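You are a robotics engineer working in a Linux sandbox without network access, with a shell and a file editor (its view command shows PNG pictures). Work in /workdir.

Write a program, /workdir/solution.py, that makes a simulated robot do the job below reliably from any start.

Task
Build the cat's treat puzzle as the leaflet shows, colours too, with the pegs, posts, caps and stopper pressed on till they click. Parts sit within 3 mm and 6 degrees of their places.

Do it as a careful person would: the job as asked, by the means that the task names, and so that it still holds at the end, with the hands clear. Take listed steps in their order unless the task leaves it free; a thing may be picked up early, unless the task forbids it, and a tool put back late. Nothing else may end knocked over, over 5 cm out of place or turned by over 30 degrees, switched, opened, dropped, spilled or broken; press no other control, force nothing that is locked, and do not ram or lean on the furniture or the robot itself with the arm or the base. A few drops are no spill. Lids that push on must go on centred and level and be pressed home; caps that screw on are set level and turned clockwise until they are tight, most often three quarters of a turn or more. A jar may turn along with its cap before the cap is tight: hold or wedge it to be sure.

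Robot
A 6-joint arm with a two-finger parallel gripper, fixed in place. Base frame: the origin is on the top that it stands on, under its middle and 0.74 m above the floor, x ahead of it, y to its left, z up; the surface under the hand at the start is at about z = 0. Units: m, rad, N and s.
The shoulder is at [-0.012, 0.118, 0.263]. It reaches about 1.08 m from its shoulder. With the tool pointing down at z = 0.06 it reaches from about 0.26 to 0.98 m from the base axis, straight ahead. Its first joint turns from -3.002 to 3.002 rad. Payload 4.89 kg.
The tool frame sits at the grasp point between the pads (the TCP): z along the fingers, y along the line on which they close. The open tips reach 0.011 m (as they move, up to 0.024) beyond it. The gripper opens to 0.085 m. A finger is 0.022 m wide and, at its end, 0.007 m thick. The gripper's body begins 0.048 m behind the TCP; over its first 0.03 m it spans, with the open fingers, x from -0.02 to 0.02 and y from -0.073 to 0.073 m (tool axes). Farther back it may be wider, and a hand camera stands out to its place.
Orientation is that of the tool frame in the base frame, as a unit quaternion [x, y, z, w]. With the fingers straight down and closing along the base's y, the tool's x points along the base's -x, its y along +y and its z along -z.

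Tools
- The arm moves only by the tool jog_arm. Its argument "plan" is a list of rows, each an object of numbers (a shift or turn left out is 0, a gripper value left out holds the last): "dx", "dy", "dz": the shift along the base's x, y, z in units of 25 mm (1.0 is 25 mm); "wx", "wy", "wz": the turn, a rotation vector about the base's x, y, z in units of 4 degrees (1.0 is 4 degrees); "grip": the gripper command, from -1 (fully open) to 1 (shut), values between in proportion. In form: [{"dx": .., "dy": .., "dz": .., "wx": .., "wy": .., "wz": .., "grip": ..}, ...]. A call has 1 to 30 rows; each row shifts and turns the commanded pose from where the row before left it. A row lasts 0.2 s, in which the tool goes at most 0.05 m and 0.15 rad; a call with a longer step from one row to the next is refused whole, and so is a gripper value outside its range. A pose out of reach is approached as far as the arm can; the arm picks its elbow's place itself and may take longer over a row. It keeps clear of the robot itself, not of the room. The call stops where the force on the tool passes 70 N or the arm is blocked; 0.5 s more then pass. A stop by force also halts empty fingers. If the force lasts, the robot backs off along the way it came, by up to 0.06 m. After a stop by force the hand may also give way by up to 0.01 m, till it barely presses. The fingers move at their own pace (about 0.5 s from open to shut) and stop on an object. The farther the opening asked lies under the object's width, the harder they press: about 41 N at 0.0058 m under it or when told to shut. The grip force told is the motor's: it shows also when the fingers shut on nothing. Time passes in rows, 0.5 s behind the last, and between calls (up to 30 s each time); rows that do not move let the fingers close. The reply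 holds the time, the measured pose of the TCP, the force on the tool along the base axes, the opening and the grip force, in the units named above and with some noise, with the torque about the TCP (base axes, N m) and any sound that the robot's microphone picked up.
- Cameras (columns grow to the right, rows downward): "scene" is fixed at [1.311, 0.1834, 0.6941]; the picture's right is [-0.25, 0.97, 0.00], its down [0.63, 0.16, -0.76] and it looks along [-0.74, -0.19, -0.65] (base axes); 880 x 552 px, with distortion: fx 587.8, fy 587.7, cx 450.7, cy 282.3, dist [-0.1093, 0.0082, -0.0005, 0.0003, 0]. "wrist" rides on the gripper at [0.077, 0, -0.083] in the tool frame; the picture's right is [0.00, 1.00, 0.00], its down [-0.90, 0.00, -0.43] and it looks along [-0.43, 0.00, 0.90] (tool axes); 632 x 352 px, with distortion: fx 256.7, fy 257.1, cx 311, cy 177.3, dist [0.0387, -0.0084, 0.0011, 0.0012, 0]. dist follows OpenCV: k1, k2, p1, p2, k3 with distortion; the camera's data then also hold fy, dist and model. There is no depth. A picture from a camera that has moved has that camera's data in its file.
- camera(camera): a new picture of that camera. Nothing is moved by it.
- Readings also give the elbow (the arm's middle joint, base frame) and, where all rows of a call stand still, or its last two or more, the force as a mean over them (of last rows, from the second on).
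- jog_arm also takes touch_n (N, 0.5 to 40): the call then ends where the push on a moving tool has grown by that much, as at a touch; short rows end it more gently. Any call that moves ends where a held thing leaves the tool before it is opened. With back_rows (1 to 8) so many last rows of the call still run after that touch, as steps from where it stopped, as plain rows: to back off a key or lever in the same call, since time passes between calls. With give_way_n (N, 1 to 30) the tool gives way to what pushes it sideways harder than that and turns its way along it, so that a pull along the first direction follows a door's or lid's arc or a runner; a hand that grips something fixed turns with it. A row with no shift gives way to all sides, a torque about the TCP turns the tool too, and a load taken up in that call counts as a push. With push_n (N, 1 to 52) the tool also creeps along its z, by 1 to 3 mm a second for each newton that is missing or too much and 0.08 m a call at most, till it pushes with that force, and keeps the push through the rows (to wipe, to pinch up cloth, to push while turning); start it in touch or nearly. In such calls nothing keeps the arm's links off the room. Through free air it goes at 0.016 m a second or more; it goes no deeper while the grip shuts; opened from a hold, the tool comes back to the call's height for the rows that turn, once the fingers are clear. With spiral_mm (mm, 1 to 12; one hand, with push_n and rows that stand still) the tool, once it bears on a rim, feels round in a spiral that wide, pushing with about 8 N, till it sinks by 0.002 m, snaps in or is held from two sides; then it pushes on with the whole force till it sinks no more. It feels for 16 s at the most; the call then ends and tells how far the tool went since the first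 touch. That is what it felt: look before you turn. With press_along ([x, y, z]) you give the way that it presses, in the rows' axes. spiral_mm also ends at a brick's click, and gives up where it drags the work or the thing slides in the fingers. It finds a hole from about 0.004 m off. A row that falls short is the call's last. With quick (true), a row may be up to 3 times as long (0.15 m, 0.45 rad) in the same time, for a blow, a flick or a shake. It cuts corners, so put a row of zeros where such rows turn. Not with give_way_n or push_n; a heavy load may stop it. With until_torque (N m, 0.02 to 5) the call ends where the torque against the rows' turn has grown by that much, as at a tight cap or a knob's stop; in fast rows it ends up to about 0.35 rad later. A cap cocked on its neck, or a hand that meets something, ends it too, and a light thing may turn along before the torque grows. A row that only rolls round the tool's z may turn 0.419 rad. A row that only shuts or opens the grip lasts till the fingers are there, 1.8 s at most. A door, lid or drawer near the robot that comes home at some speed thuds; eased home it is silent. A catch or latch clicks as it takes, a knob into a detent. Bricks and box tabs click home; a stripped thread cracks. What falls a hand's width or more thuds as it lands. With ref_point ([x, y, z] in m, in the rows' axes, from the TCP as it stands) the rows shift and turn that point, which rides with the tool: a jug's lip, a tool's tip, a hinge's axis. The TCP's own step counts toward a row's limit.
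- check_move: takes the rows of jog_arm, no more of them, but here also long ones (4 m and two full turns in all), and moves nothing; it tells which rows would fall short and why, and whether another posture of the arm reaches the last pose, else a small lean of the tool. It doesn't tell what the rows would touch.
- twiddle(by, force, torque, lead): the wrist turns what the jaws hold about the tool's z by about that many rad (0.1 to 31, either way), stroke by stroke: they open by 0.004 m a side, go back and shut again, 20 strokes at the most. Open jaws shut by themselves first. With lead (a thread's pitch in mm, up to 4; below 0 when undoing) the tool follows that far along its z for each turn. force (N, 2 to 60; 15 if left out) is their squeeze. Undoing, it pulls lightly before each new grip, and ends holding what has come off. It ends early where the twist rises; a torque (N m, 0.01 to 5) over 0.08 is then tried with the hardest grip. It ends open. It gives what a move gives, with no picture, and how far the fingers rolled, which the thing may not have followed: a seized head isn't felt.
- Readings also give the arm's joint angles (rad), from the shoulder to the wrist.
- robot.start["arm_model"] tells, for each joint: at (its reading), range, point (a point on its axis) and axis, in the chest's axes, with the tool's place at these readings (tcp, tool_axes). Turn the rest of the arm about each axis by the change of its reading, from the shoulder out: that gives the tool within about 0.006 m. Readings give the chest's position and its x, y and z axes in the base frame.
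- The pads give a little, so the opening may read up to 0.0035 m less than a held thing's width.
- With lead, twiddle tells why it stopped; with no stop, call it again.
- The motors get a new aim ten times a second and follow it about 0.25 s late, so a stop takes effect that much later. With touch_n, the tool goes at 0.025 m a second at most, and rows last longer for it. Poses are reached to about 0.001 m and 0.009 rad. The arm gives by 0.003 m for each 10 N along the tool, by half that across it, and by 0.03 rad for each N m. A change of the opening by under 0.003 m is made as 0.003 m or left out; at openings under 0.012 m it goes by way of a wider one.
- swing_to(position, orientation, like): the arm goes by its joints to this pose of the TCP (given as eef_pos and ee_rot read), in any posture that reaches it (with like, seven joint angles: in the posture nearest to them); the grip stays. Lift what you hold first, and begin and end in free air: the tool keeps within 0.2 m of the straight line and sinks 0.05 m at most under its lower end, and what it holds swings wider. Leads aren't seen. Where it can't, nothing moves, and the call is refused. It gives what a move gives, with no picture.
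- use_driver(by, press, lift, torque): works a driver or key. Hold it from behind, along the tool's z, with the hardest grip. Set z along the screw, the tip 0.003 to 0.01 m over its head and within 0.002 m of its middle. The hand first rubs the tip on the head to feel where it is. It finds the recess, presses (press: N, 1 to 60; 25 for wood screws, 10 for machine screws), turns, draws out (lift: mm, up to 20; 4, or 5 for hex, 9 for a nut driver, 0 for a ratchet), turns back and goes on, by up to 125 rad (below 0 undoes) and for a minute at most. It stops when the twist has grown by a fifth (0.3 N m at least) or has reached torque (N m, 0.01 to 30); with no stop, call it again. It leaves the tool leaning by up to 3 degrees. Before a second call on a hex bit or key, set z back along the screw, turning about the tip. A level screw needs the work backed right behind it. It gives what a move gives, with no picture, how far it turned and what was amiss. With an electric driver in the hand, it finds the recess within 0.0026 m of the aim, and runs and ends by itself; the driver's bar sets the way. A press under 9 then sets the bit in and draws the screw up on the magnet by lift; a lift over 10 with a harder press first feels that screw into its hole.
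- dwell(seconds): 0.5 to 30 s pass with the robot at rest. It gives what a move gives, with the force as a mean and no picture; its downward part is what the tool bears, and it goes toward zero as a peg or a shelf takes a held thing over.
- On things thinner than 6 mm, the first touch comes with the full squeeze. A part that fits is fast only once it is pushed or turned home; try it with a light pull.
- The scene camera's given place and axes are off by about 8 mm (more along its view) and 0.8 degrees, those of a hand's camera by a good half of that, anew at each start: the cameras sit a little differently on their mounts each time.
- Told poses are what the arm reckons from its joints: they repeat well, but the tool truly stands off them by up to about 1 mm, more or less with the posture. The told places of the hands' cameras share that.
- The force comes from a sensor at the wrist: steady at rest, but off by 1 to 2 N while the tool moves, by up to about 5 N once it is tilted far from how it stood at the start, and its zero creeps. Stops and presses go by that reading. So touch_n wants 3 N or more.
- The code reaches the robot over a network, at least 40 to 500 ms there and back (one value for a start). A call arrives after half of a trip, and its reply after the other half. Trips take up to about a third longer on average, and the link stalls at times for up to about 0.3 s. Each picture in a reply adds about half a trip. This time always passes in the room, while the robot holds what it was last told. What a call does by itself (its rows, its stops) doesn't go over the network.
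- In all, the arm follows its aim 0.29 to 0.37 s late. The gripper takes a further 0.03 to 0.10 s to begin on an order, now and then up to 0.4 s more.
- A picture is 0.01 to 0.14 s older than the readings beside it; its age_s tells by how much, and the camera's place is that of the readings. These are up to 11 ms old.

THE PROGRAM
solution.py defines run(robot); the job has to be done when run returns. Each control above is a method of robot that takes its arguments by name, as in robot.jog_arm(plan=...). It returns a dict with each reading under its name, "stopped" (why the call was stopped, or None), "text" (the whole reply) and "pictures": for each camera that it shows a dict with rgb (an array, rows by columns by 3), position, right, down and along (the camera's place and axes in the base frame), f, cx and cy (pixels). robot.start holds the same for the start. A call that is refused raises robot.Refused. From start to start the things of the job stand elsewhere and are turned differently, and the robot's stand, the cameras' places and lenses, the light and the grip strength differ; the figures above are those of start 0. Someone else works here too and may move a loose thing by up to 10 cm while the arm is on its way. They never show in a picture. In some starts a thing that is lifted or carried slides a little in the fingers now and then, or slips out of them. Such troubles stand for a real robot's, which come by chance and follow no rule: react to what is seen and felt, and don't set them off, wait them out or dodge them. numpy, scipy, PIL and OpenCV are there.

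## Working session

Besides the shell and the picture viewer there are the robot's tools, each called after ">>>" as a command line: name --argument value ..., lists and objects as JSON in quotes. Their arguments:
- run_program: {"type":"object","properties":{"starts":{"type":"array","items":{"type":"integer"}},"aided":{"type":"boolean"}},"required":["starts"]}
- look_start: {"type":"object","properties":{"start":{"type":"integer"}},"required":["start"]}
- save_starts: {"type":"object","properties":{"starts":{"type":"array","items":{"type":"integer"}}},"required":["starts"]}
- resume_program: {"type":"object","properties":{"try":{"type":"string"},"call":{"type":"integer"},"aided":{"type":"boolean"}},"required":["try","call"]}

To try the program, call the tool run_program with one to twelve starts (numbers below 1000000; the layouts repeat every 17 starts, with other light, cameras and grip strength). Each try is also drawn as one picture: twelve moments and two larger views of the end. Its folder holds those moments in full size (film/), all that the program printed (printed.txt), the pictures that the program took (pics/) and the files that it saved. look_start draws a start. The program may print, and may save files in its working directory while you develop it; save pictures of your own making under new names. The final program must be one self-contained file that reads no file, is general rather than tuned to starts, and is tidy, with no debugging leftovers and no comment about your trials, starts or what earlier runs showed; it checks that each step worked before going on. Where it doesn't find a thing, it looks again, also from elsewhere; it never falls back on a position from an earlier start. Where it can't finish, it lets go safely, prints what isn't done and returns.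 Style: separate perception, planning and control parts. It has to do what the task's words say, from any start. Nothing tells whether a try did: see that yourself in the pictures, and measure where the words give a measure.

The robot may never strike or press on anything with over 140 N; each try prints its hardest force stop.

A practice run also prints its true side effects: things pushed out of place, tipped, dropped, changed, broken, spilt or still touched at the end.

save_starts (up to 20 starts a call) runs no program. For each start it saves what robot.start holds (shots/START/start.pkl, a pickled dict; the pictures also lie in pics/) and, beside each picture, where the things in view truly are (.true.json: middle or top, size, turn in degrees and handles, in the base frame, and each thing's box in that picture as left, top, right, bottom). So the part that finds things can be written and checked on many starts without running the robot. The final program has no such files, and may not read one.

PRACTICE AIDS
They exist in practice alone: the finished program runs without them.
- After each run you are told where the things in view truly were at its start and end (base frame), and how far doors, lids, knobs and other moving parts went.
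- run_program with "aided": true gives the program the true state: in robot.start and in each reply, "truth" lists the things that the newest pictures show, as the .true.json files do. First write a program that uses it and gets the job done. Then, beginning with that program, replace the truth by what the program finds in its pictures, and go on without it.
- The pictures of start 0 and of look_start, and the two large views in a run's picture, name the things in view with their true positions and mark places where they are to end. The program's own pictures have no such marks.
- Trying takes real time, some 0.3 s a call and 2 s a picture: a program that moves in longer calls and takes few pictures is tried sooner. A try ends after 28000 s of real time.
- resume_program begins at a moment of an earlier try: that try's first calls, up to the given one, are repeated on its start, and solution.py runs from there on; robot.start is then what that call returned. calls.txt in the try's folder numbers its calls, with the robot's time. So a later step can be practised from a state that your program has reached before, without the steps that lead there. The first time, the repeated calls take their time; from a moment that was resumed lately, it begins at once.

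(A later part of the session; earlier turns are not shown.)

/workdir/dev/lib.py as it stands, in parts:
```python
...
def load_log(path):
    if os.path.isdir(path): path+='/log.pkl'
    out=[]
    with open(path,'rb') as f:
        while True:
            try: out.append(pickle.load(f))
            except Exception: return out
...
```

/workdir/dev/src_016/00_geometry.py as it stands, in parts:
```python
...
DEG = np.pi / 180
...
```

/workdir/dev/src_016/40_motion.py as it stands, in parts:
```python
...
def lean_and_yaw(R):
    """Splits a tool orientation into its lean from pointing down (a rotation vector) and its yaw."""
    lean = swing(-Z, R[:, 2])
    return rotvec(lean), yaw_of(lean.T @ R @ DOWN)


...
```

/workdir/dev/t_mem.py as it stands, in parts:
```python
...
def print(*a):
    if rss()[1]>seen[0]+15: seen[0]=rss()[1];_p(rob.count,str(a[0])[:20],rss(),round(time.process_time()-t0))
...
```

```bash
cd /workdir && grep -vE "track|carry|aim error|load |hover|grip |down |push |refit|pick w 37|take cap|park .*tilt 180" runs/016_start15/trace.txt | cut -c1-170 | awk -F'[][]' '$2>520' | head -120; grep -n "CAP" src/10_models.py
```

```text
[578]   take stopper tilt 0 [837.25 257.24  19.23]
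[582]    pick w 32 open 48 cost 4.6 lean 0 to (105, 56, 94.3)
[588]    seat (105, 56, 94.3) cost 1.2 lean 0
[595]       touch 0.7 [-0.3  0.6  1.4] False
[607]   take cup tilt 0 [ 432.6  -201.33   34.75]
[611]    pick w 42 open 58 cost 1.4 lean 0 to (-128, 62, 10)
[616]    seat (-128, 62, 10) cost 0.4 lean 0
[622]       touch -0.3 [-0.5 -0.1  0.9] False
[627]       verify 0.81 121 [ 0.11 -0.39  0.03] 0.2
[634]   take cup tilt 0 [ 371.04 -276.91   34.69]
[638]    pick w 42 open 58 cost 1.5 lean 0 to (-62, 62, 10)
[643] setback: a move was stopped (stopped in row 14: the held thing left the tool; the commanded pose is now the measured one)
[643] the cup has slipped out
[644] setback: a move was stopped (stopped in row 2: the held thing left the tool; the commanded pose is now the measured one)
[655]    hunt cup [ 0.43 -0.2   0.  ] [(0.69, array([ 419.59, -225.93,   34.69]), 0)]
[659]   take cup tilt 0 [ 335.48 -327.56   34.79]
[663]    pick w 42 open 58 cost 1.6 lean 0 to (-62, 62, 10)
[669]    seat (-62, 62, 10) cost 0.5 lean 0
[674]       touch 0.0 [ 0.4 -0.5  0.4] False
[680]       verify 0.82 121 [ 0.16 -0.5   0.03] 0.4
[687]   take cup tilt 0 [ 419.74 -225.85   34.79]
[691]    pick w 42 open 58 cost 1.4 lean 0 to (4, 62, 10)
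[697]    seat (4, 62, 10) cost 0.5 lean 0
[701]       touch 0.4 [ 0.4 -0.5  1.4] False
[707]       verify 0.81 121 [ 0.2  -0.55  0.07] 0.3
[714]   take yellow cover tilt 0 [ 363.04 -166.64   30.77]
[718]    pick w 14 open 30 cost 1.0 lean 0 to (-62, 62, 37)
[724]    seat (-62, 62, 37) cost 0.0 lean 0
[728]       touch -0.2 [ 0.7 -0.4  0.8] False
[734]       verify 0.72 89 [ 0.   -0.34 -0.02] 0.1
[743]   take red cover tilt 0 [ 311.68 -218.84   30.73]
[747]    pick w 14 open 30 cost 1.0 lean 0 to (-128, 62, 37)
[753]    seat (-128, 62, 37) cost 0.0 lean 0
[758]       touch -0.5 [0.3 0.  1.6] False
[764]       verify 0.7 88 [-0.36 -0.37 -0.01] 0.1
[772]   take blue cover tilt 0 [ 260.51 -270.85   30.7 ]
[777]    pick w 14 open 30 cost 1.1 lean 0 to (4, 62, 37)
[784]    seat (4, 62, 37) cost 0.1 lean 0
[788]       touch -0.4 [0.  1.  1.3] False
[794]       verify 0.71 86 [ 0.18 -0.01 -0.07] 0.3
[801]   take fence tilt 0 [895.8  109.27  25.52]
[805]    pick w 12 open 28 cost 0.6 lean 0 to (78, -78, 10)
[811]    seat (78, -78, 10) cost 0.1 lean 0
[815]       touch -0.5 [-0.6  0.2  2.2] False
[821]       verify 0.86 126 [ 0.09 -0.23 -0.03] 0.4
[828]   take fence tilt 0 [930.36  73.09  25.54]
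[832]    pick w 12 open 28 cost 1.9 lean 5 to (78, -26, 10)
[839] setback: a move was stopped (stopped in row 22: the force on the tool changed by as much as was asked; the commanded pose now lies on the row's line, as far along a
[840] setback: a move was stopped (stopped in row 3: the force on the tool changed by as much as was asked; the commanded pose now lies on the row's line, as far along as
[843]    seat (78, -26, 10) cost 0.1 lean 5
[849]    seat (78, -26, 10) cost 0.0 lean 5
[854]       touch 10.2 [0.  1.1 1.6] False
[855]       SPIRAL [-5.02 -2.53  1.16] [-0.29  0.64  7.83] False  it sank and bears again, or is h
[862]       verify 0.6 132 [-0.05  0.04  0.05] 0.3
[871] the board has moved
[873]    board 0.72 [601.98 -75.79   0.09] 44.46088714014593
[885]    tray 0.86 0.86 [-305.26    3.45   -0.38] 4
[893]    tray 0.76 0.91 [325.81  36.53  -0.55] 4
[893]    parts [('cap', 0.62, 180), ('tall peg', 0.71, 93), ('short peg', 0.66, 90), ('cap', 0.44, 140)] missing []
[893] setback: things have been moved
[900]   take tall peg tilt 93 [ 526.66 -258.93    8.74]
[911]   take short peg tilt 90 [ 553.62 -350.11    9.11]
[915]    pick w 18 open 28 cost 8.0 lean 40 to (-138, -76, 10)
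[923]    seat (-138, -76, 10) cost 2.0 lean 50
[927]       touch 5.1 [0.3 0.2 0.2] False
[942]   take tall peg tilt 93 [ 526.78 -258.72    8.7 ]
[950]   take short peg tilt 0 [ 504.07 -322.61   25.92]
[954]    pick w 18 open 34 cost 1.0 lean 0 to (-92, -22, 10)
[959]    seat (-92, -22, 10) cost 0.0 lean 0
[965]       touch 4.4 [-0.3  0.2  0.2] False
[980]   take tall peg tilt 93 [ 526.84 -258.8     8.81]
[988]   take tall peg tilt 0 [ 423.67 -327.4    35.8 ]
[992]    pick w 18 open 34 cost 0.1 lean 0 to (-138, -22, 10)
[998]    seat (-138, -22, 10) cost 0.0 lean 0
[1003]       touch 3.9 [0.1 0.2 0.8] False
[1018]   take tall peg tilt 93 [ 526.61 -258.7     8.81]
[1027]   take short peg tilt 0 [ 380.98 -370.79   25.72]
[1031]    pick w 18 open 34 cost 1.1 lean 0 to (-46, -76, 10)
[1037]    seat (-46, -76, 10) cost 0.1 lean 0
[1041]       touch 4.8 [ 0.5 -0.2  0.4] False
[1056]   take tall peg tilt 93 [ 526.65 -258.87    8.65]
[1064]   take tall peg tilt 0 [ 420.16 -408.53   35.9 ]
[1068]    pick w 18 open 34 cost 0.1 lean 0 to (-92, -76, 10)
[1074]    seat (-92, -76, 10) cost 0.1 lean 0
[1078]       touch 5.0 [1.2 0.4 1.1] False
[1093]   take tall peg tilt 93 [ 526.72 -258.48    8.74]
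[1097] setback: no part can be taken as things lie
[1104]   take tall peg tilt 93 [ 526.74 -258.85    8.69]
[1108] setback: no part can be taken as things lie
[1115]   take tall peg tilt 93 [ 527.17 -258.93    8.9 ]
[1119] setback: no part can be taken as things lie
[1126]   take tall peg tilt 93 [ 527.12 -258.95    8.71]
[1130] setback: no part can be taken as things lie
[1137]   take tall peg tilt 93 [ 527.14 -258.97    8.75]
[1141] setback: no part can be taken as things lie
[1148]   take tall peg tilt 93 [ 527.13 -258.93    9.07]
[1152] setback: no part can be taken as things lie
[1159]   take tall peg tilt 93 [ 527.19 -258.92    8.86]
[1163] setback: no part can be taken as things lie
[1170]   take tall peg tilt 93 [ 527.06 -258.86    8.94]
[1174] setback: no part can be taken as things lie
[1182]       verify 0.73 350 [ 0.63 -0.22 -0.03] 0.6
[1182]       verify 0.79 352 [-0.05  0.18  0.03] 0.2
[1182]       verify 0.72 352 [ 0.34  0.41 -0.15] 0.3
[1182]       verify 0.84 490 [ 0.38 -0.09 -0.42] 0.5
[1182]       verify 0.41 507 [0.01 0.61 0.22] 0.8
[1188]       verify again 0.65 394 [4.74 5.21 5.92] 6.4
[1188] setback: the fence at (78, -26) mm on the board does not sit right
[1610]   take fence tilt 7 [679.74 -35.25  36.1 ]
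[1614]    pick w 12 open 28 cost 1.8 lean 7 to (78, -26, 10)
[1619]    seat (78, -26, 10) cost 0.0 lean 0
[1624]       touch -0.6 [-0.1  0.5  1.1] False
[1630]       verify 0.81 154 [-0.03  0.17 -0.03] 0.2
[1639]   take tall peg tilt 93 [ 526.79 -259.      8.95]
[1644] setback: no part can be taken as things lie
[1651]   take tall peg tilt 93 [ 526.61 -258.61    8.99]
[1656] setback: no part can be taken as things lie
[1663]   take tall peg tilt 93 [ 526.73 -258.83    8.82]
[1667] setback: no part can be taken as things lie
[1674]   take tall peg tilt 93 [ 527.08 -258.91    8.93]
328:POST, TUBE, CAP, FENCE = post_shape(), tube_shape(), cap_shape(), fence_shape()
336:KIT = {POST: 2, TUBE: 1, CAP: 2, STOPPER: 1, CUP: 3, FENCE: 2, **dict.fromkeys(COVERS.values(), 1),
381:    caps = [Place(CAP, (*post.spot[:2], 90), 8, True, (post, tube)) for post in posts]
```

```bash
cd /workdir && cat src/10_models.py
```

```text
# ======================================================================================
# Models of the things (outlines are given in mm; a part's origin is the middle of its foot)
# ======================================================================================

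@dataclass
class Edges:
    """Sample points on edges, with their directions and the normals of the two faces that meet there."""
    points: np.ndarray
    tangents: np.ndarray
    first: np.ndarray
    second: np.ndarray
    crease: np.ndarray          # how well the edge shows when both faces are in view

    def __getitem__(self, pick):
        return Edges(*(a[pick] for a in vars(self).values()))

    def moved(self, T):
        R = T[:3, :3].T
        return Edges(apply(T, self.points), self.tangents @ R, self.first @ R, self.second @ R, self.crease)

    @staticmethod
    def of(points, tangents, first, second, crease=1.0):
        shape = np.shape(points)
        return Edges(*(np.broadcast_to(a, shape) for a in (points, tangents, first, second)),
                     np.broadcast_to(crease, shape[:1]))

    @staticmethod
    def joined(pieces):
        return Edges(*(np.concatenate(a) for a in zip(*(vars(p).values() for p in pieces))))


def rectangle(width, length, centre=(0, 0), radius=0.0):
    """Counter-clockwise outline of a rectangle with rounded corners."""
    corners = []
    for k, (a, b) in enumerate(((1, 1), (-1, 1), (-1, -1), (1, -1))):
        for t in (k + (np.linspace(0, 1, 5) if radius else np.zeros(1))) * np.pi / 2:
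            corners.append((a * (width / 2 - radius) + radius * np.cos(t), b * (length / 2 - radius) + radius * np.sin(t)))
    return np.array(corners) + centre


def circle(radius, centre=(0, 0), count=24):
    t = np.arange(count) * 2 * np.pi / count
    return np.c_[np.cos(t), np.sin(t)] * radius / np.cos(np.pi / count) + centre


def sides_of(outline):
    """Directions, outward normals and lengths of a counter-clockwise outline's sides."""
    step = np.roll(outline, -1, axis=0) - outline
    along = unit(step)
    return along, np.c_[along[:, 1], -along[:, 0]], np.linalg.norm(step, axis=1)


def spread(length, spacing):
    count = max(1, round(length / spacing))
    return (np.arange(count) + 0.5) * length / count


def walk(outline, spacing):
    """Evenly spaced points along an outline, with directions and outward normals, in the plane z = 0."""
    along, out, length = sides_of(outline)
    ends = np.cumsum(length)
    s = spread(ends[-1], spacing)
    side = np.searchsorted(ends, s)
    points = outline[side] + along[side] * (s - ends[side] + length[side])[:, None]
    return [np.c_[a, np.zeros(len(s))] for a in (points, along[side], out[side])]


def outline_distance(outline, points):
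    """Signed distance of 2D points from an outline (negative inside)."""
    nearest = np.full(len(points), np.inf)
    inside = np.zeros(len(points), bool)
    for a, b in zip(outline, np.roll(outline, -1, axis=0)):
        side, offset = b - a, points - a
        share = np.clip(offset @ side / (side @ side), 0, 1)
        nearest = np.minimum(nearest, np.linalg.norm(offset - share[:, None] * side, axis=1))
        if side[1]:
            inside ^= ((offset[:, 1] >= 0) != (points[:, 1] >= b[1])) & (offset[:, 0] < offset[:, 1] * side[0] / side[1])
    return np.where(inside, -nearest, nearest)


def corners(low, high):
    return np.array(list(itertools.product(*zip(low, high))))


def box_distance(points, low, high):
    excess = np.maximum(low - points, points - high)
    return np.linalg.norm(np.maximum(excess, 0), axis=-1) + np.minimum(excess.max(axis=-1), 0)


def box_hides(points, eye, low, high):
    """Whether the box lies between each point and the eye."""
    ray = eye - points
    ray = np.where(np.abs(ray) < 1e-9, 1e-9, ray)
    a, b = (low - points) / ray, (high - points) / ray
    enter, leave = np.minimum(a, b).max(axis=-1), np.maximum(a, b).min(axis=-1)
    return (enter < leave) & (leave > 0) & (enter < 1)


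ACROSS_X = pose(rotation=np.c_[Y, Z, X])
ACROSS_Y = pose(rotation=np.c_[X, Z, -Y])


class Prism:
    """An outline drawn out along the z axis of its frame, perhaps with a pocket (a Prism) in its lower face."""

    def __init__(self, outline, low, high, frame=np.eye(4), pocket=None):
        self.outline, self.low, self.high = np.array(outline) * MM, low * MM, high * MM
        self.frame, self.pocket = frame, pocket

    def distance(self, points):
        p = to_local(self.frame, points)
        d = np.c_[outline_distance(self.outline, p[:, :2]), np.maximum(self.low - p[:, 2], p[:, 2] - self.high)]
        d = np.linalg.norm(np.maximum(d, 0), axis=1) + np.minimum(d.max(axis=1), 0)
        return np.maximum(d, -self.pocket.distance(p)) if self.pocket else d

    def edges(self, spacing):
        points, along, out = walk(self.outline, spacing)
        pieces = [Edges.of(points + Z * self.low, along, out, -Z), Edges.of(points + Z * self.high, along, out, Z)]
        if self.pocket:
            points, along, _ = walk(self.pocket.outline, spacing)
            pieces.append(Edges.of(points + Z * self.low, along, -Z, -Z, 3.0))
        normals = np.c_[sides_of(self.outline)[1], np.zeros(len(self.outline))]
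        heights = self.low + spread(self.high - self.low, spacing)
        for k, corner in enumerate(self.outline):
            if normals[k - 1] @ normals[k] < 0.8:
                pieces.append(Edges.of(np.r_[corner, 0] + np.outer(heights, Z), Z, normals[k - 1], normals[k]))
        return Edges.joined(pieces).moved(self.frame)


class Lathe:
    """A counter-clockwise (radius, height) profile turned about the z axis of its frame."""

    def __init__(self, profile, frame=np.eye(4)):
        self.profile, self.frame = np.array(profile, float) * MM, frame
        along, out, length = sides_of(self.profile)
        rows = [np.r_[self.profile[k] + s * along[k], along[k], out[k]] for k in range(len(length))
                if out[k, 0] > 0.3 for s in spread(length[k], 2.5 * MM)]
        self.flank = np.array(rows)

    def distance(self, points):
        p = to_local(self.frame, points)
        mirrored = np.where(self.profile[:, :1] > 0, self.profile, self.profile - (1, 0))
        return outline_distance(mirrored, np.c_[np.hypot(p[:, 0], p[:, 1]), p[:, 2]])

    @staticmethod
    def _turned(rz, angle):
        rz = np.broadcast_to(rz, (len(angle), 2))
        return np.c_[rz[:, 0] * np.cos(angle), rz[:, 0] * np.sin(angle), rz[:, 1]]

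    def edges(self, spacing):
        out = sides_of(self.profile)[1]
        pieces = []
        for k, corner in enumerate(self.profile):
            if corner[0] > 0:
                t = spread(2 * np.pi, spacing / corner[0])
                pieces.append(Edges.of(self._turned(corner, t), self._turned((1, 0), t + np.pi / 2),
                                       self._turned(out[k - 1], t), self._turned(out[k], t),
                                       float(out[k - 1] @ out[k] < 0.4)))
        return Edges.joined(pieces).moved(self.frame)

    def limbs(self, eye):
        """The lines along which the round flanks turn away from the eye."""
        e, f = to_local(self.frame, eye), self.flank
        cosine = (f[:, 0] - f[:, 5] * (e[2] - f[:, 1]) / f[:, 4]) / max(np.hypot(e[0], e[1]), 1e-6)
        f, opening = f[np.abs(cosine) < 1], np.arccos(cosine[np.abs(cosine) < 1])
        f, t = np.r_[f, f], np.arctan2(e[1], e[0]) + np.r_[opening, -opening]
        normal = self._turned(f[:, 4:], t)
        return Edges.of(self._turned(f[:, :2], t), self._turned(f[:, 2:4], t), normal, normal).moved(self.frame)


@dataclass(eq=False)
class Pinch:
    """A place where the pads can hold a part: a patch in the plane midway between them (mm)."""
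    line: np.ndarray            # along which the pads close
    width: float
    low: tuple                  # the patch's corners
    high: tuple
    penalty: float = 0.0


class PartShape:
    """A loose part: its solids, colour and symmetry, the ways to hold it, and the tilts (degrees) that it is put down
    in and that it rests in on a level face."""
    MARGIN = 8 * MM

    def __init__(self, name, size, colour, solids, pinches, is_round, tilts, rests=(0, 180), clear=(), crease=0.5, clarity=1.0):
        self.name, self.colour, self.pinches, self.is_round = name, colour, pinches, is_round
        self.tilts, self.rests, self.clarity = tilts, np.array(rests) * DEG, clarity
        self.spins = [flat_pose(0, 0, 0, turn * DEG) for turn in range(0, 360, 15 if is_round else 180)]
        self.high = np.array(size) * MM * (0.5, 0.5, 1)
        self.low = self.high * (-1, -1, 0)
        self.centre = (self.low + self.high) / 2
        self.radius = np.linalg.norm(self.high - self.centre)
        self.origin = self.low - self.MARGIN
        counts = np.ceil((self.high + self.MARGIN - self.origin) / MM).astype(int) + 1
        grid = np.indices(counts).reshape(3, -1).T * MM + self.origin
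        opaque = np.min([s.distance(grid) for s in solids], axis=0)
        whole = np.min([opaque] + [s.distance(grid) for s in clear], axis=0)
        self.field = whole.reshape(counts).astype(np.float32)
        self.opaque = (opaque < -0.75 * MM).reshape(counts)
        self.lathes = [s for s in (*solids, *clear) if isinstance(s, Lathe)]
        edges = Edges.joined([s.edges(2.5 * MM) for s in (*solids, *clear)])
        self.edges = edges[self.distance(edges.points + unit(edges.first + edges.second) * MM) > 0.3 * MM]
        self.edges.crease = self.edges.crease * crease
        self.core = self._scattered(grid[opaque < -1.2 * MM], 24)
        self.surface = grid[np.abs(whole) < 0.55 * MM]
        self.skin = np.r_[self._scattered(self.surface, 120), self.edges.points[::2]]

    @staticmethod
    def _scattered(points, count):
        chosen, nearest = [], np.linalg.norm(points - points.mean(axis=0), axis=1)
        for _ in range(count):
            chosen.append(points[nearest.argmax()])
            nearest = np.minimum(nearest, np.linalg.norm(points - chosen[-1], axis=1))
        return np.array(chosen)

    def distance(self, points):
        near = np.clip(points, self.origin, self.high + self.MARGIN)
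        inner = ndimage.map_coordinates(self.field, ((near - self.origin) / MM).T, order=1, mode="nearest")
        return inner + np.linalg.norm(points - near, axis=1) * 0.8

    def hides(self, points, eye):
        hidden = box_hides(points, eye, self.low, self.high)
        start = points[hidden]
        ray = unit(eye - start)
        first = np.maximum(((self.centre - start) * ray).sum(axis=1) - self.radius, MM)
        steps = first[:, None] + np.arange(0, 2 * self.radius, 1.3 * MM)
        cell = ((start - self.origin)[:, None] + steps[..., None] * ray[:, None]) / MM + 0.5
        cell = np.clip(cell.astype(int), 0, np.array(self.opaque.shape) - 1)
        hidden[hidden] = self.opaque[cell[..., 0], cell[..., 1], cell[..., 2]].any(axis=1)
        return hidden

    def visible_edges(self, eye):
        """Points, directions and weights of the edges that an eye (in the part's frame) sees."""
        edges = Edges.joined([self.edges] + [lathe.limbs(eye) for lathe in self.lathes])
        sight = unit(eye - edges.points)
        a, b = (edges.first * sight).sum(axis=1), (edges.second * sight).sum(axis=1)
        weight = np.where(np.minimum(a, b) < 0.01, 1.0, edges.crease)
        keep = np.flatnonzero((np.maximum(a, b) > -0.01) & (weight > 0)
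                              & (np.abs((edges.tangents * sight).sum(axis=1)) < 0.97))
        keep = keep[~self.hides(edges.points[keep], eye)]
        return edges.points[keep], edges.tangents[keep], weight[keep]

    def lowest(self, rotation):
        """Height of the lowest point over the origin when the part is turned so."""
        return (self.skin @ rotation[2]).min()


class SlabShape:
    """A plate whose top face bears lines: the board, a tray or the leaflet."""
    is_round, clarity = False, 1.0

    def __init__(self, name, size, colour, outlines, spacing, frame=np.eye(4), plain_sides=False):
        self.name, self.colour, self.frame, self.plain_sides = name, colour, frame, plain_sides
        self.high = np.array(size) * MM * (0.5, 0.5, 1)
        self.low = self.high * (-1, -1, 0)
        self.centre = apply(frame, (self.low + self.high) / 2)
        self.radius = np.linalg.norm(self.high - self.low) / 2
        lines = [walk(o * MM, min(spacing * MM, sides_of(o * MM)[2].sum() / 16)) for o in outlines]
        self.points = apply(frame, np.concatenate([line[0] for line in lines]) + Z * self.high[2])
        self.tangents = np.concatenate([line[1] for line in lines]) @ frame[:3, :3].T
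        inner = itertools.product(np.linspace(-0.9, 0.9, 7), np.linspace(-0.9, 0.9, 5), [1])
        self.core = apply(frame, np.array(list(inner)) * self.high)
        self.surface = apply(frame, square_grid(1, 0.02) * self.high + Z * self.high[2])
        self.outline = np.c_[outlines[0] * MM, np.full(len(outlines[0]), self.high[2])]

    def distance(self, points):
        return box_distance(to_local(self.frame, points), self.low, self.high)

    def hides(self, points, eye):
        return box_hides(to_local(self.frame, points), to_local(self.frame, eye), self.low + MM, self.high - MM)

    def visible_edges(self, eye):
        count = len(self.points) if to_local(self.frame, eye)[2] > 0.03 else 0
        points, tangents, weight = self.points[:count], self.tangents[:count], np.ones(count)
        if self.plain_sides:
            facing = ((eye - points) * np.cross(tangents, Z)).sum(axis=1) > 0
            return (np.r_[points, points[facing] * (1, 1, 0)], np.r_[tangents, tangents[facing]],
                    np.r_[np.where(facing, 0.5, 1.0), 0.5 * weight[facing]])
        return points, tangents, weight


def peg_shape(name, colour, height, lying_tilt):
    profile = [(0, 0), (3.4, 0), (4.8, 1.5), (4.8, 12), (9, 12), (9, 24), (7.05, height - 3), (6.2, height - 0.9), (4.4, height),
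               (0, height)]
    pinches = [Pinch(Y, 18, (0, 0, 13), (0, 0, height - 4))]
    pinches += [Pinch(line, height, (-3, -3, height / 2), (3, 3, height / 2), 1.0) for line in (Z, -Z)]
    return PartShape(name, (18, 18, height), colour, [Lathe(profile)], pinches, True, (90,), (0, lying_tilt))


def cover_shape(colour):
    profile = [(0, 0), (17.2, 0), (17.2, 7), (22, 7), (22, 11.2), (21.2, 12), (7, 12), (7, 24.8), (5.8, 26), (0, 26)]
    pinches = [Pinch(Y, 14, (0, 0, 13), (0, 0, 25)), Pinch(Y, 44, (0, 0, 7), (0, 0, 12), 2.5)]
    return PartShape(colour + " cover", (44, 44, 26), colour, [Lathe(profile)], pinches, True, (0, 25, 50, 135, 180))


def post_shape():
    outline = [(-10, 0), (10, 0), (10, 14), (15, 14), (15, 90), (4.5, 90), (4.5, 72), (-4.5, 72), (-4.5, 90), (-15, 90),
               (-15, 14), (-10, 14)]
    pinches = [Pinch(X, 12, (0, -15, 45), (0, 15, 74)), Pinch(Y, 30, (-6, 0, 45), (6, 0, 85), 1.0)]
    return PartShape("post", (12, 30, 90), None, [Prism(outline, -6, 6, ACROSS_X)], pinches, False, (0, 90), crease=0.7)


def tube_shape():
    axle = [(0, 15), (6, 15), (6, 28), (3.5, 28), (3.5, 41), (0, 41)]
    solids = [Lathe([(0, 0), (16, 0), (16, 8), (0, 8)]), Lathe([(13, 40), (16.2, 40), (16.2, 52), (13, 52)])]
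    solids += [Lathe(axle, flat_pose(0, 0, 46 * MM, turn) @ ACROSS_X) for turn in (0, np.pi)]
    wall = Lathe([(13, 8), (16, 8), (16, 64), (13, 64)])
    pinches = [Pinch(Y, 32.4, (0, 0, 38), (0, 0, 63)), Pinch(X, 32.4, (0, 0, 2), (0, 0, 34), 2.0),
               Pinch(X, 32.4, (0, 0, 54), (0, 0, 63), 2.0)]
    return PartShape("tube", (82, 33, 64), "white", solids, pinches, False, (0, 20, 90), clear=[wall], crease=0.7, clarity=0.8)


def cap_shape():
    block = Prism(rectangle(19, 37), 0, 13.4, pocket=Prism(rectangle(12.6, 30.6), -9, 10))
    pinches = [Pinch(Y, 37, (-9.5, 0, 0), (9.5, 0, 13.4)), Pinch(X, 19, (0, -18.5, 0), (0, 18.5, 13.4), 1.5)]
    return PartShape("cap", (19, 37, 13.4), "black", [block], pinches, False, (0, 25, 90, 180), crease=0.2)


def fence_shape():
    crest = [(x, 36 + 4 * np.cos(x * 3 * np.pi / 64)) for x in np.linspace(64, -64, 25)]
    outline = [(-64, 12), (-50, 12), (-50, 0), (50, 0), (50, 12), (64, 12)] + crest
    return PartShape("fence", (128, 12, 40), "green", [Prism(outline, -6, 6, ACROSS_Y)],
                     [Pinch(Y, 12, (-30, 0, 13), (30, 0, 36))], False, (0,))


POST, TUBE, CAP, FENCE = post_shape(), tube_shape(), cap_shape(), fence_shape()
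STOPPER = PartShape("stopper", (32, 32, 17), "purple",
                    [Lathe([(0, 0), (12.6, 0), (12.6, 7), (16, 7), (16, 15.8), (14.8, 17), (0, 17)])],
                    [Pinch(Y, 32, (0, 0, 7), (0, 0, 16))], True, (0, 25, 50, 70, 180))
CUP = PartShape("cup", (42, 42, 34), None, [Lathe([(0, 0), (20.7, 0), (21, 34), (18.3, 34), (18.3, 3), (0, 3)])],
                [Pinch(Y, 42, (0, 0, 3), (0, 0, 34))], True, (0, 25, 90, 180), (0, 90, 180), crease=0.8, clarity=0.9)
COVERS = {colour: cover_shape(colour) for colour in ("red", "yellow", "blue")}
PEGS = {"orange": peg_shape("tall peg", "orange", 60, 93.4), "teal": peg_shape("short peg", "teal", 40, 90)}
KIT = {POST: 2, TUBE: 1, CAP: 2, STOPPER: 1, CUP: 3, FENCE: 2, **dict.fromkeys(COVERS.values(), 1),
       **dict.fromkeys(PEGS.values(), 3)}

# Places on the board, mm from its middle.
WELLS = [(-128, 62), (-62, 62), (4, 62)]
MORTISES, SPINNER = [(70, 56), (140, 56)], (105, 56)
SLOTS = [(78, -26), (78, -78)]
PEG_HOLES = [(x, y) for y in (-22, -76) for x in (-138, -92, -46)]
BOARD = SlabShape("board", (340, 220, 22), "wood",
                  [rectangle(340, 220, radius=14)] + [circle(21.5, c) for c in WELLS]
                  + [rectangle(12.6, 20.6, c) for c in MORTISES] + [rectangle(101, 12.9, c) for c in SLOTS]
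                  + [circle(5.2, c, 16) for c in PEG_HOLES], 8)
TRAY = SlabShape("tray", (210, 280, 18), "wood", [rectangle(210, 280, radius=10)], 8, plain_sides=True)

# The leaflet's origin is the middle of its lower edge; PLAN is its picture of the board from above.
PLAN_CENTRE, PLAN_SCALE = np.array([124.5, -106]), 0.312
PLAN_OUTLINE = rectangle(340 * PLAN_SCALE, 220 * PLAN_SCALE, radius=4)
PLAN = SlabShape("plan", (340 * PLAN_SCALE, 220 * PLAN_SCALE, 0), None, [PLAN_OUTLINE], 3)
LEAFLET = SlabShape("leaflet", (424, 300, 3), "paper",
                    [rectangle(424, 300), PLAN_OUTLINE + PLAN_CENTRE, rectangle(408, 88, (0, -13)), rectangle(204, 176, (0, 31))],
                    12, pose(rotation=rot(X * 60 * DEG)) @ pose((0, 0.15, -3 * MM)))


@dataclass(eq=False)
class Place:
    """Where a part belongs on the board."""
    shape: PartShape
    spot: tuple                 # its foot when it is home, mm
    depth: float                # how far it goes in, mm
    clicks: bool = False
    bases: tuple = ()           # the places of the parts that it sits on
    catch: float = 3.6          # once it is this near to home (mm) it is in its hole, though it may not have clicked

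    @property
    def pose(self):
        return pose(np.array(self.spot) * MM)

    def __str__(self):
        return f"the {self.shape.name} at ({self.spot[0]}, {self.spot[1]}) mm on the board"


def leaflet_steps(cover_colours, peg_colours):
    """The places in the order of the leaflet's steps; within a step the order is free."""
    posts = [Place(POST, (*xy, 8), 14, True) for xy in MORTISES]
    tube = Place(TUBE, (*SPINNER, 37.3), 21, False, tuple(posts))
    caps = [Place(CAP, (*post.spot[:2], 90), 8, True, (post, tube)) for post in posts]
    cups = [Place(CUP, (*xy, 10), 12) for xy in WELLS]
    return [posts, [tube], caps, [Place(STOPPER, (*SPINNER, 94.3), 7, True, (tube,))], cups,
            [Place(COVERS[colour], (*cup.spot[:2], 37), 7, False, (cup,)) for colour, cup in zip(cover_colours, cups)],
            [Place(FENCE, (*xy, 10), 12) for xy in SLOTS],
            [Place(PEGS[colour], (*xy, 10), 12, True, catch=8) for colour, xy in zip(peg_colours, PEG_HOLES)]]


@dataclass(eq=False)
class Thing:
    shape: object
    pose: np.ndarray
    score: float = 0.0          # the share of it that pictures confirmed
    evidence: float = 0.0       # how much of the pictures it explained
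    seen: float = 0.0           # how many of its edge points they could show

    @property
    def centre(self):
        return apply(self.pose, self.shape.centre)

    @property
    def tilt(self):
        return angle_between(self.pose[:3, 2], Z)

    def distance(self, points):
        return self.shape.distance(to_local(self.pose, points))

    def hides(self, points, eye):
        return self.shape.hides(to_local(self.pose, points), to_local(self.pose, eye))


def tip_reach(opening):
    """How far the fingertips reach beyond the TCP at an opening; the fingers swing on links."""
    link = 57.15 * MM
    return 24 * MM - link + np.sqrt(link ** 2 - (opening / 2 - 6 * MM) ** 2)


@functools.lru_cache(maxsize=None)
def hand_boxes(opening):
    """The hand as boxes (low corner, high corner) in the tool frame; the first two are the pads."""
    w, tip = opening / MM / 2, tip_reach(opening) / MM
    finger = [((-11, w, tip - 37.5), (11, w + 7, tip)),
              ((-8, w + 7, tip - 12), (8, w + 11.5, tip - 2)),
              ((-9, w + 7, tip - 40), (9, w + 14, tip - 12)),
              ((-18, w, tip - 54), (18, w + 33, tip - 38)),
              ((-19.5, w / 2, -66), (19.5, w + 33, tip - 52)),
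              ((-19.5, 0, -98), (19.5, 73, -58))]
    boxes = []
    for low, high in finger:
        boxes += [(low, high), ((low[0], -high[1], low[2]), (high[0], -low[1], high[2]))]
    boxes += [((-18, -25, -100), (18, 25, -48)), ((-36, -36, -150), (36, 36, -98)),
              ((-56, -17, -118), (-30, 17, -81)), ((61, -15, -118), (98, 15, -80)), ((36, -6, -126), (62, 6, -104))]
    return np.array(boxes) * MM


# The robot's stand: its plate, its pole and the arm's foot, as boxes.
STAND = np.array([((-0.14, -0.235, 0), (0.15, 0.145, 0.105)), ((-0.125, -0.205, 0), (-0.055, -0.135, 1.0)),
                  ((-0.005, -0.065, 0), (0.125, 0.065, 0.33))])
POLE, POLE_RADIUS = np.array([-0.09, -0.17]), 0.026
```

```bash
cd /workdir && awk -F'[][]' '$2>=828 && $2<=872' runs/016_start15/trace.txt | cut -c1-200; cat dev/pics.py; cat > dev/calls.py <<'EOF'
exec(open('/workdir/dev/lib.py').read())
L=load_log(sys.argv[1]);a,b=map(int,sys.argv[2].split('-'))
for i in range(a,min(b+1,len(L))):
    n,ar,r=L[i]
    if isinstance(r,str): print(i,n,r[:80]);continue
    o={k:v for k,v in ar.items() if k!='plan'}
    s=''
    if 'eef_pos' in r:
        R=Rotation.from_quat(r['ee_rot']).as_matrix();ln,yw=lean_and_yaw(R)
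        s=f"t{r['clock']:.0f} {np.round(np.array(r['eef_pos'])*1e3,1)} yaw {yw/DEG:.0f} lean {np.linalg.norm(ln)/DEG:.0f} F{np.round(r['ft_force'],1)} w{r['width']*1e3:.1f} ff{r['finger_force']:.0f} {r.get('heard') or ''} {str(r['stopped'])[:60] if r['stopped'] else ''}"
    print(i,n,len(ar.get('plan',[])) or '',o or '',s)
EOF
export OMP_NUM_THREADS=1; python dev/calls.py runs/016_start15 832-864
```

```text
[828]       track tray 0.82 121 [-0.4   0.19  0.01] 0.08
[828]       refit fence 0.72 238 [-0.04 -0.13  0.03] tilt 0.0
[828]   take fence tilt 0 [930.36  73.09  25.54]
[832]    pick w 12 open 28 cost 1.9 lean 5 to (78, -26, 10)
[835]       hover 0.84 0.87 146 [ 0.01  0.03 -0.02] 0.1
[838]       grip 12.0 [-0.01 -0.12 -0.14] [ 0.67 -0.47 -0.45]
[838]       carry 36 rows, foot [13. 36. 36. 36. 36. 36. 36. 36. 36.]
[839] setback: a move was stopped (stopped in row 22: the force on the tool changed by as much as was asked; the commanded pose now lies on the row's line, as far along as the tool got)
[839]       carry 18 rows, foot [36. 36. 36. 36. 36. 36. 36. 36. 36.]
[840] setback: a move was stopped (stopped in row 3: the force on the tool changed by as much as was asked; the commanded pose now lies on the row's line, as far along as the tool got)
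[843]    seat (78, -26, 10) cost 0.1 lean 5
[846]       load 0.53 [ 3.47  0.33 22.28] | swung 0.32 [0.01 0.04 0.08] 2.0 128
[846]       track board 0.39 131 [0.05 1.93 0.05] -0.35
[849]    seat (78, -26, 10) cost 0.0 lean 5
[850]       load 0.5 [-0.16 -0.01 -0.58] | swung 0.52 [ 0.35 -0.04  1.66] 3.4 128
[850]       track board 0.41 130 [-0.01  2.27  0.09] -0.4
[852]       aim error [0.11 0.07] [0.19 0.35 0.37]
[854]       touch 10.2 [0.  1.1 1.6] False
[855]       SPIRAL [-5.02 -2.53  1.16] [-0.29  0.64  7.83] False  it sank and bears again, or is h
[856]       push 13 2.2 [-2.06  0.13 11.65] False
[862]       verify 0.6 132 [-0.05  0.04  0.05] 0.3
[871]       track board 0.24 365 [-0.4  -0.05 -0.1 ] -0.15
[871] the board has moved
exec(open('/workdir/dev/lib.py').read())
# usage: pics.py RUN cols scale call call ...   (a-b = all wrist pictures in that range)
L=load_log(sys.argv[1]);cols,k=int(sys.argv[2]),float(sys.argv[3]);ims=[]
for a in sys.argv[4:]:
    lo,hi=(a.split('-')*2)[:2]
    for i in range(int(lo),int(hi)+1):
        n,_,r=L[i]
        if n=='camera' and isinstance(r,dict):
            for c,p in r['pictures'].items():
                if c=='wrist' or lo==hi:
                    ims.append(label(cv2.resize(cv2.imdecode(p['rgb'],1)[:,:,::-1],None,fx=k,fy=k,interpolation=cv2.INTER_AREA if k<1 else cv2.INTER_CUBIC),i))
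grid(ims,cols);print(len(ims))
832 jog_arm 13 {'touch_n': 8} t1558 [920.9  64.2  81.3] yaw -136 lean 5 F[0.1 1.1 0.2] w28.3 ff0  
833 jog_arm 2  t1560 [920.7  65.   82.5] yaw -136 lean 5 F[ 0.2  1.5 -0.2] w28.3 ff0  
834 jog_arm 2  t1561 [921.9  64.3  81.3] yaw -136 lean 5 F[0.  1.1 0.2] w28.3 ff0  
835 camera  {'camera': 'wrist'} 
836 jog_arm 6 {'touch_n': 5} t1563 [922.2  64.3  55.6] yaw -136 lean 5 F[0.6 0.8 0.4] w28.3 ff0  
837 jog_arm 4 {'touch_n': 4} t1565 [922.3  64.3  48.5] yaw -136 lean 5 F[0.2 1.1 0. ] w28.3 ff0  
838 jog_arm 1  t1566 [922.3  64.3  48.5] yaw -136 lean 5 F[0.  1.1 0. ] w12.0 ff38  
839 jog_arm 30 {'touch_n': 10} t1574 [783.5  40.1  80.9] yaw -135 lean 5 F[ 0.4  0.7 -0.1] w12.3 ff38  stopped in row 22: the force on the tool changed by as much 
840 jog_arm 19 {'touch_n': 10} t1576 [779.8  37.5  78.3] yaw -135 lean 6 F[0.1 0.  1.1] w12.3 ff38  stopped in row 3: the force on the tool changed by as much a
841 jog_arm 7  t1578 [779.4  38.1 162.5] yaw -135 lean 5 F[ 0.3  0.6 -0.8] w12.3 ff38  
842 jog_arm 7  t1580 [674.4 -43.3 162.4] yaw -135 lean 5 F[ 0.3  1.3 -0.1] w12.3 ff37  
843 jog_arm 16 {'touch_n': 8} t1584 [675.6 -43.7  85.6] yaw -135 lean 5 F[0.4 1.8 5.5] w12.3 ff38  
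844 jog_arm 2  t1585 [675.  -43.1  85.4] yaw -135 lean 5 F[ 2.7 -1.2  9. ] w12.3 ff38  
845 jog_arm 2  t1586 [675.3 -42.8  84.9] yaw -135 lean 5 F[ 2.9  1.7 15.6] w12.3 ff38  
846 camera  {'camera': 'wrist'} 
847 jog_arm 7  t1589 [672.6 -41.9 177.6] yaw -135 lean 5 F[ 0.3  1.  -0.4] w12.3 ff38  
848 jog_arm 5  t1591 [670.5 -46.7 184.6] yaw -135 lean 5 F[ 0.7  1.  -0.4] w12.3 ff37  
849 jog_arm 16 {'touch_n': 8} t1595 [670.8 -46.7 104.8] yaw -135 lean 5 F[-0.3  1.9 -0.7] w12.3 ff38  
850 camera  {'camera': 'wrist'} 
851 jog_arm 2  t1596 [670.2 -43.9 104.3] yaw -135 lean 5 F[ 0.7  1.  -0.6] w12.3 ff38  
852 jog_arm 2  t1597 [671.2 -44.6 105.2] yaw -135 lean 5 F[ 0.5  0.6 -0.3] w12.3 ff38  
853 jog_arm 3 {'touch_n': 5} t1599 [671.5 -44.8  90.6] yaw -135 lean 5 F[0.5 0.9 0. ] w12.3 ff38  
854 jog_arm 11 {'touch_n': 4} t1600 [671.6 -44.8  84.6] yaw -135 lean 5 F[0.5 1.7 1.3] w12.3 ff38  stopped in row 6: the force on the tool changed by as much a
855 jog_arm 5 {'push_n': 10, 'press_along': [0, 0, -1], 'spiral_mm': 4} t1613 [665.6 -46.9  75.5] yaw -136 lean 9 F[0.3 0.6 1.1] w12.0 ff38  stopped in row 5: it sank and bears again, or is held from t
856 jog_arm 8 {'push_n': 13.370000000000001, 'press_along': [0, 0, -1]} t1615 [666.1 -47.7  75.1] yaw -136 lean 9 F[-0.5  0.2 11.5] w12.0 ff38  
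857 jog_arm 2  t1616 [666.5 -47.2  75.2] yaw -136 lean 9 F[0.5 0.3 3.4] w12.0 ff38  
858 jog_arm 2  t1618 [666.5 -47.2  75.2] yaw -136 lean 9 F[-0.2 -0.9  3.1] w12.0 ff38  
859 jog_arm 2  t1619 [666.  -47.4  75.2] yaw -136 lean 9 F[2.9 0.2 0.6] w12.0 ff38  
860 jog_arm 1  t1620 [666.  -47.4  75.1] yaw -136 lean 9 F[-0.1  0.9  0.2] w22.1 ff0  
861 jog_arm 6  t1622 [665.8 -47.3  95.5] yaw -136 lean 9 F[ 0.4  1.1 -0.2] w22.1 ff0  
862 camera  {'camera': 'wrist'} 
863 jog_arm 6  t1624 [665.5 -47.1 145.9] yaw -136 lean 9 F[0.  0.7 0.1] w22.1 ff0  
864 camera  {'camera': 'scene'} 
```

```bash
cd /workdir && grep -E "track tray" runs/016_start15/trace.txt | awk -F'[][]' '$2<900' | cut -c1-100 | tr '\n' ';' | sed 's/      track tray//g' | cut -c1-2500; echo; for s in 0 1 2 7 10 13 15 16; do echo "== $s board scores:"; grep -E "track board" runs/016_start$s/trace.txt | awk '{printf "%s ", $4}' | cut -c1-330; echo; done; export OMP_NUM_THREADS=1; python dev/pics.py runs/016_start15 3 0.66 128-134 150 155 157 168-176
```

```text
[45]  0.77 104 [0.07 0.34 0.34] -0.01;[75]  0.77 143 [-0.64  0.77 -0.12] 0.01;[101]  0.85 199 [ 0.86 -1.07 -0.08] 0.05;[135]  0.69 166 [0.05 0.01 0.25] -0.02;[145]  0.77 187 [-0.26 -0.4  -0.24] -0.01;[213]  0.77 220 [-0.29  0.81 -0.03] -0.08;[240]  0.82 162 [0.05 0.37 0.1 ] 0.1;[266]  0.85 254 [ 0.17 -0.19 -0.03] -0.09;[273]  0.78 290 [ 0.26 -0.35 -0.09] 0.14;[302]  0.8 254 [ 0.22 -0.11  0.1 ] -0.02;[328]  0.76 264 [-0.19  0.32 -0.03] 0.02;[357]  0.77 257 [-0.1  -0.32 -0.08] -0.18;[384]  0.84 270 [-0.01  0.14 -0.01] 0.12;[412]  0.81 281 [0.17 0.01 0.13] 0.03;[440]  0.83 270 [-0.31  0.02 -0.07] -0.03;[469]  0.82 284 [ 0.39 -0.04  0.07] 0.05;[495]  0.87 270 [-0.24  0.01 -0.02] -0.03;[523]  0.8 281 [0.34 0.02 0.05] -0.01;[553]  0.76 270 [-0.28  0.08 -0.05] 0.02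;[578]  0.75 208 [ 0.13 -0.03  0.09] 0.0;[607]  0.81 124 [ 0.22 -0.18  0.12] 0.04;[634]  0.8 144 [-0.16 -0.1  -0.05] 0.02;[655]  0.87 409 [-0.07  0.3  -0.01] -0.07;[659]  0.85 128 [ 0.05 -0.42  0.03] 0.07;[687]  0.77 145 [0.22 0.26 0.02] -0.04;[714]  0.76 122 [-0.09  0.06 -0.01] -0.03;[743]  0.78 114 [-0.29 -0.08 -0.01] -0.0;[772]  0.79 108 [-0.39 -0.06 -0.04] -0.08;[801]  0.74 136 [ 0.38 -0.17  0.1 ] -0.14;[828]  0.82 121 [-0.4   0.19  0.01] 0.08;

== 0 board scores:
0.81 0.86 0.74 0.75 0.8 0.8 0.79 0.81 0.8 0.67 0.82 0.79 0.77 0.78 0.74 0.66 0.72 0.7 0.79 0.76 0.82 0.84 0.79 0.85 

== 1 board scores:
0.74 0.74 0.7 0.75 0.84 0.72 0.77 0.6 0.51 0.64 0.59 0.67 0.67 0.52 0.68 0.64 0.71 0.69 0.79 0.73 0.57 0.81 

== 2 board scores:
0.6 0.63 0.7 0.51 0.65 0.64 0.65 0.7 0.69 0.64 0.66 0.59 0.6 0.69 0.66 0.73 0.57 0.56 0.68 0.58 0.49 0.58 0.56 0.63 0.64 0.77 

== 7 board scores:
0.8 0.8 0.7 0.78 0.74 0.76 0.78 0.75 0.73 0.68 0.73 0.84 0.72 0.81 0.84 0.7 0.69 0.66 0.65 0.77 0.56 0.53 0.61 0.72 0.68 0.66 0.71 0.82 

== 10 board scores:
0.84 0.82 0.81 0.68 0.78 0.82 0.63 0.48 0.81 0.77 0.81 0.82 0.84 0.78 0.63 0.82 0.49 0.7 0.73 0.77 0.73 0.73 0.86 

== 13 board scores:
0.82 0.81 0.84 0.7 0.84 0.79 0.8 0.75 0.83 0.85 0.76 0.84 0.85 0.84 0.66 0.73 0.75 0.78 0.75 0.69 0.76 0.74 0.85 

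== 15 board scores:
0.82 0.79 0.77 0.79 0.82 0.79 0.82 0.79 0.72 0.72 0.8 0.75 0.76 0.79 0.73 0.78 0.71 0.8 0.83 0.83 0.79 0.83 0.76 0.39 0.41 0.24 0.84 0.66 0.72 0.7 0.75 0.7 0.69 0.77 0.72 0.72 0.76 0.75 0.72 0.78 0.78 0.74 0.77 0.77 0.75 0.81 0.73 0.74 0.64 0.76 0.71 0.75 0.77 0.65 0.7 0.66 0.66 0.83 0.64 0.78 0.78 0.75 0.76 0.72 0.77 0.78 0.83 

== 16 board scores:
0.75 0.74 0.79 0.72 0.76 0.71 0.74 0.72 0.75 0.7 0.64 0.61 0.7 0.61 0.73 0.7 0.7 0.67 0.77 0.6 0.69 0.7 0.76 0.74 0.83 

9
```

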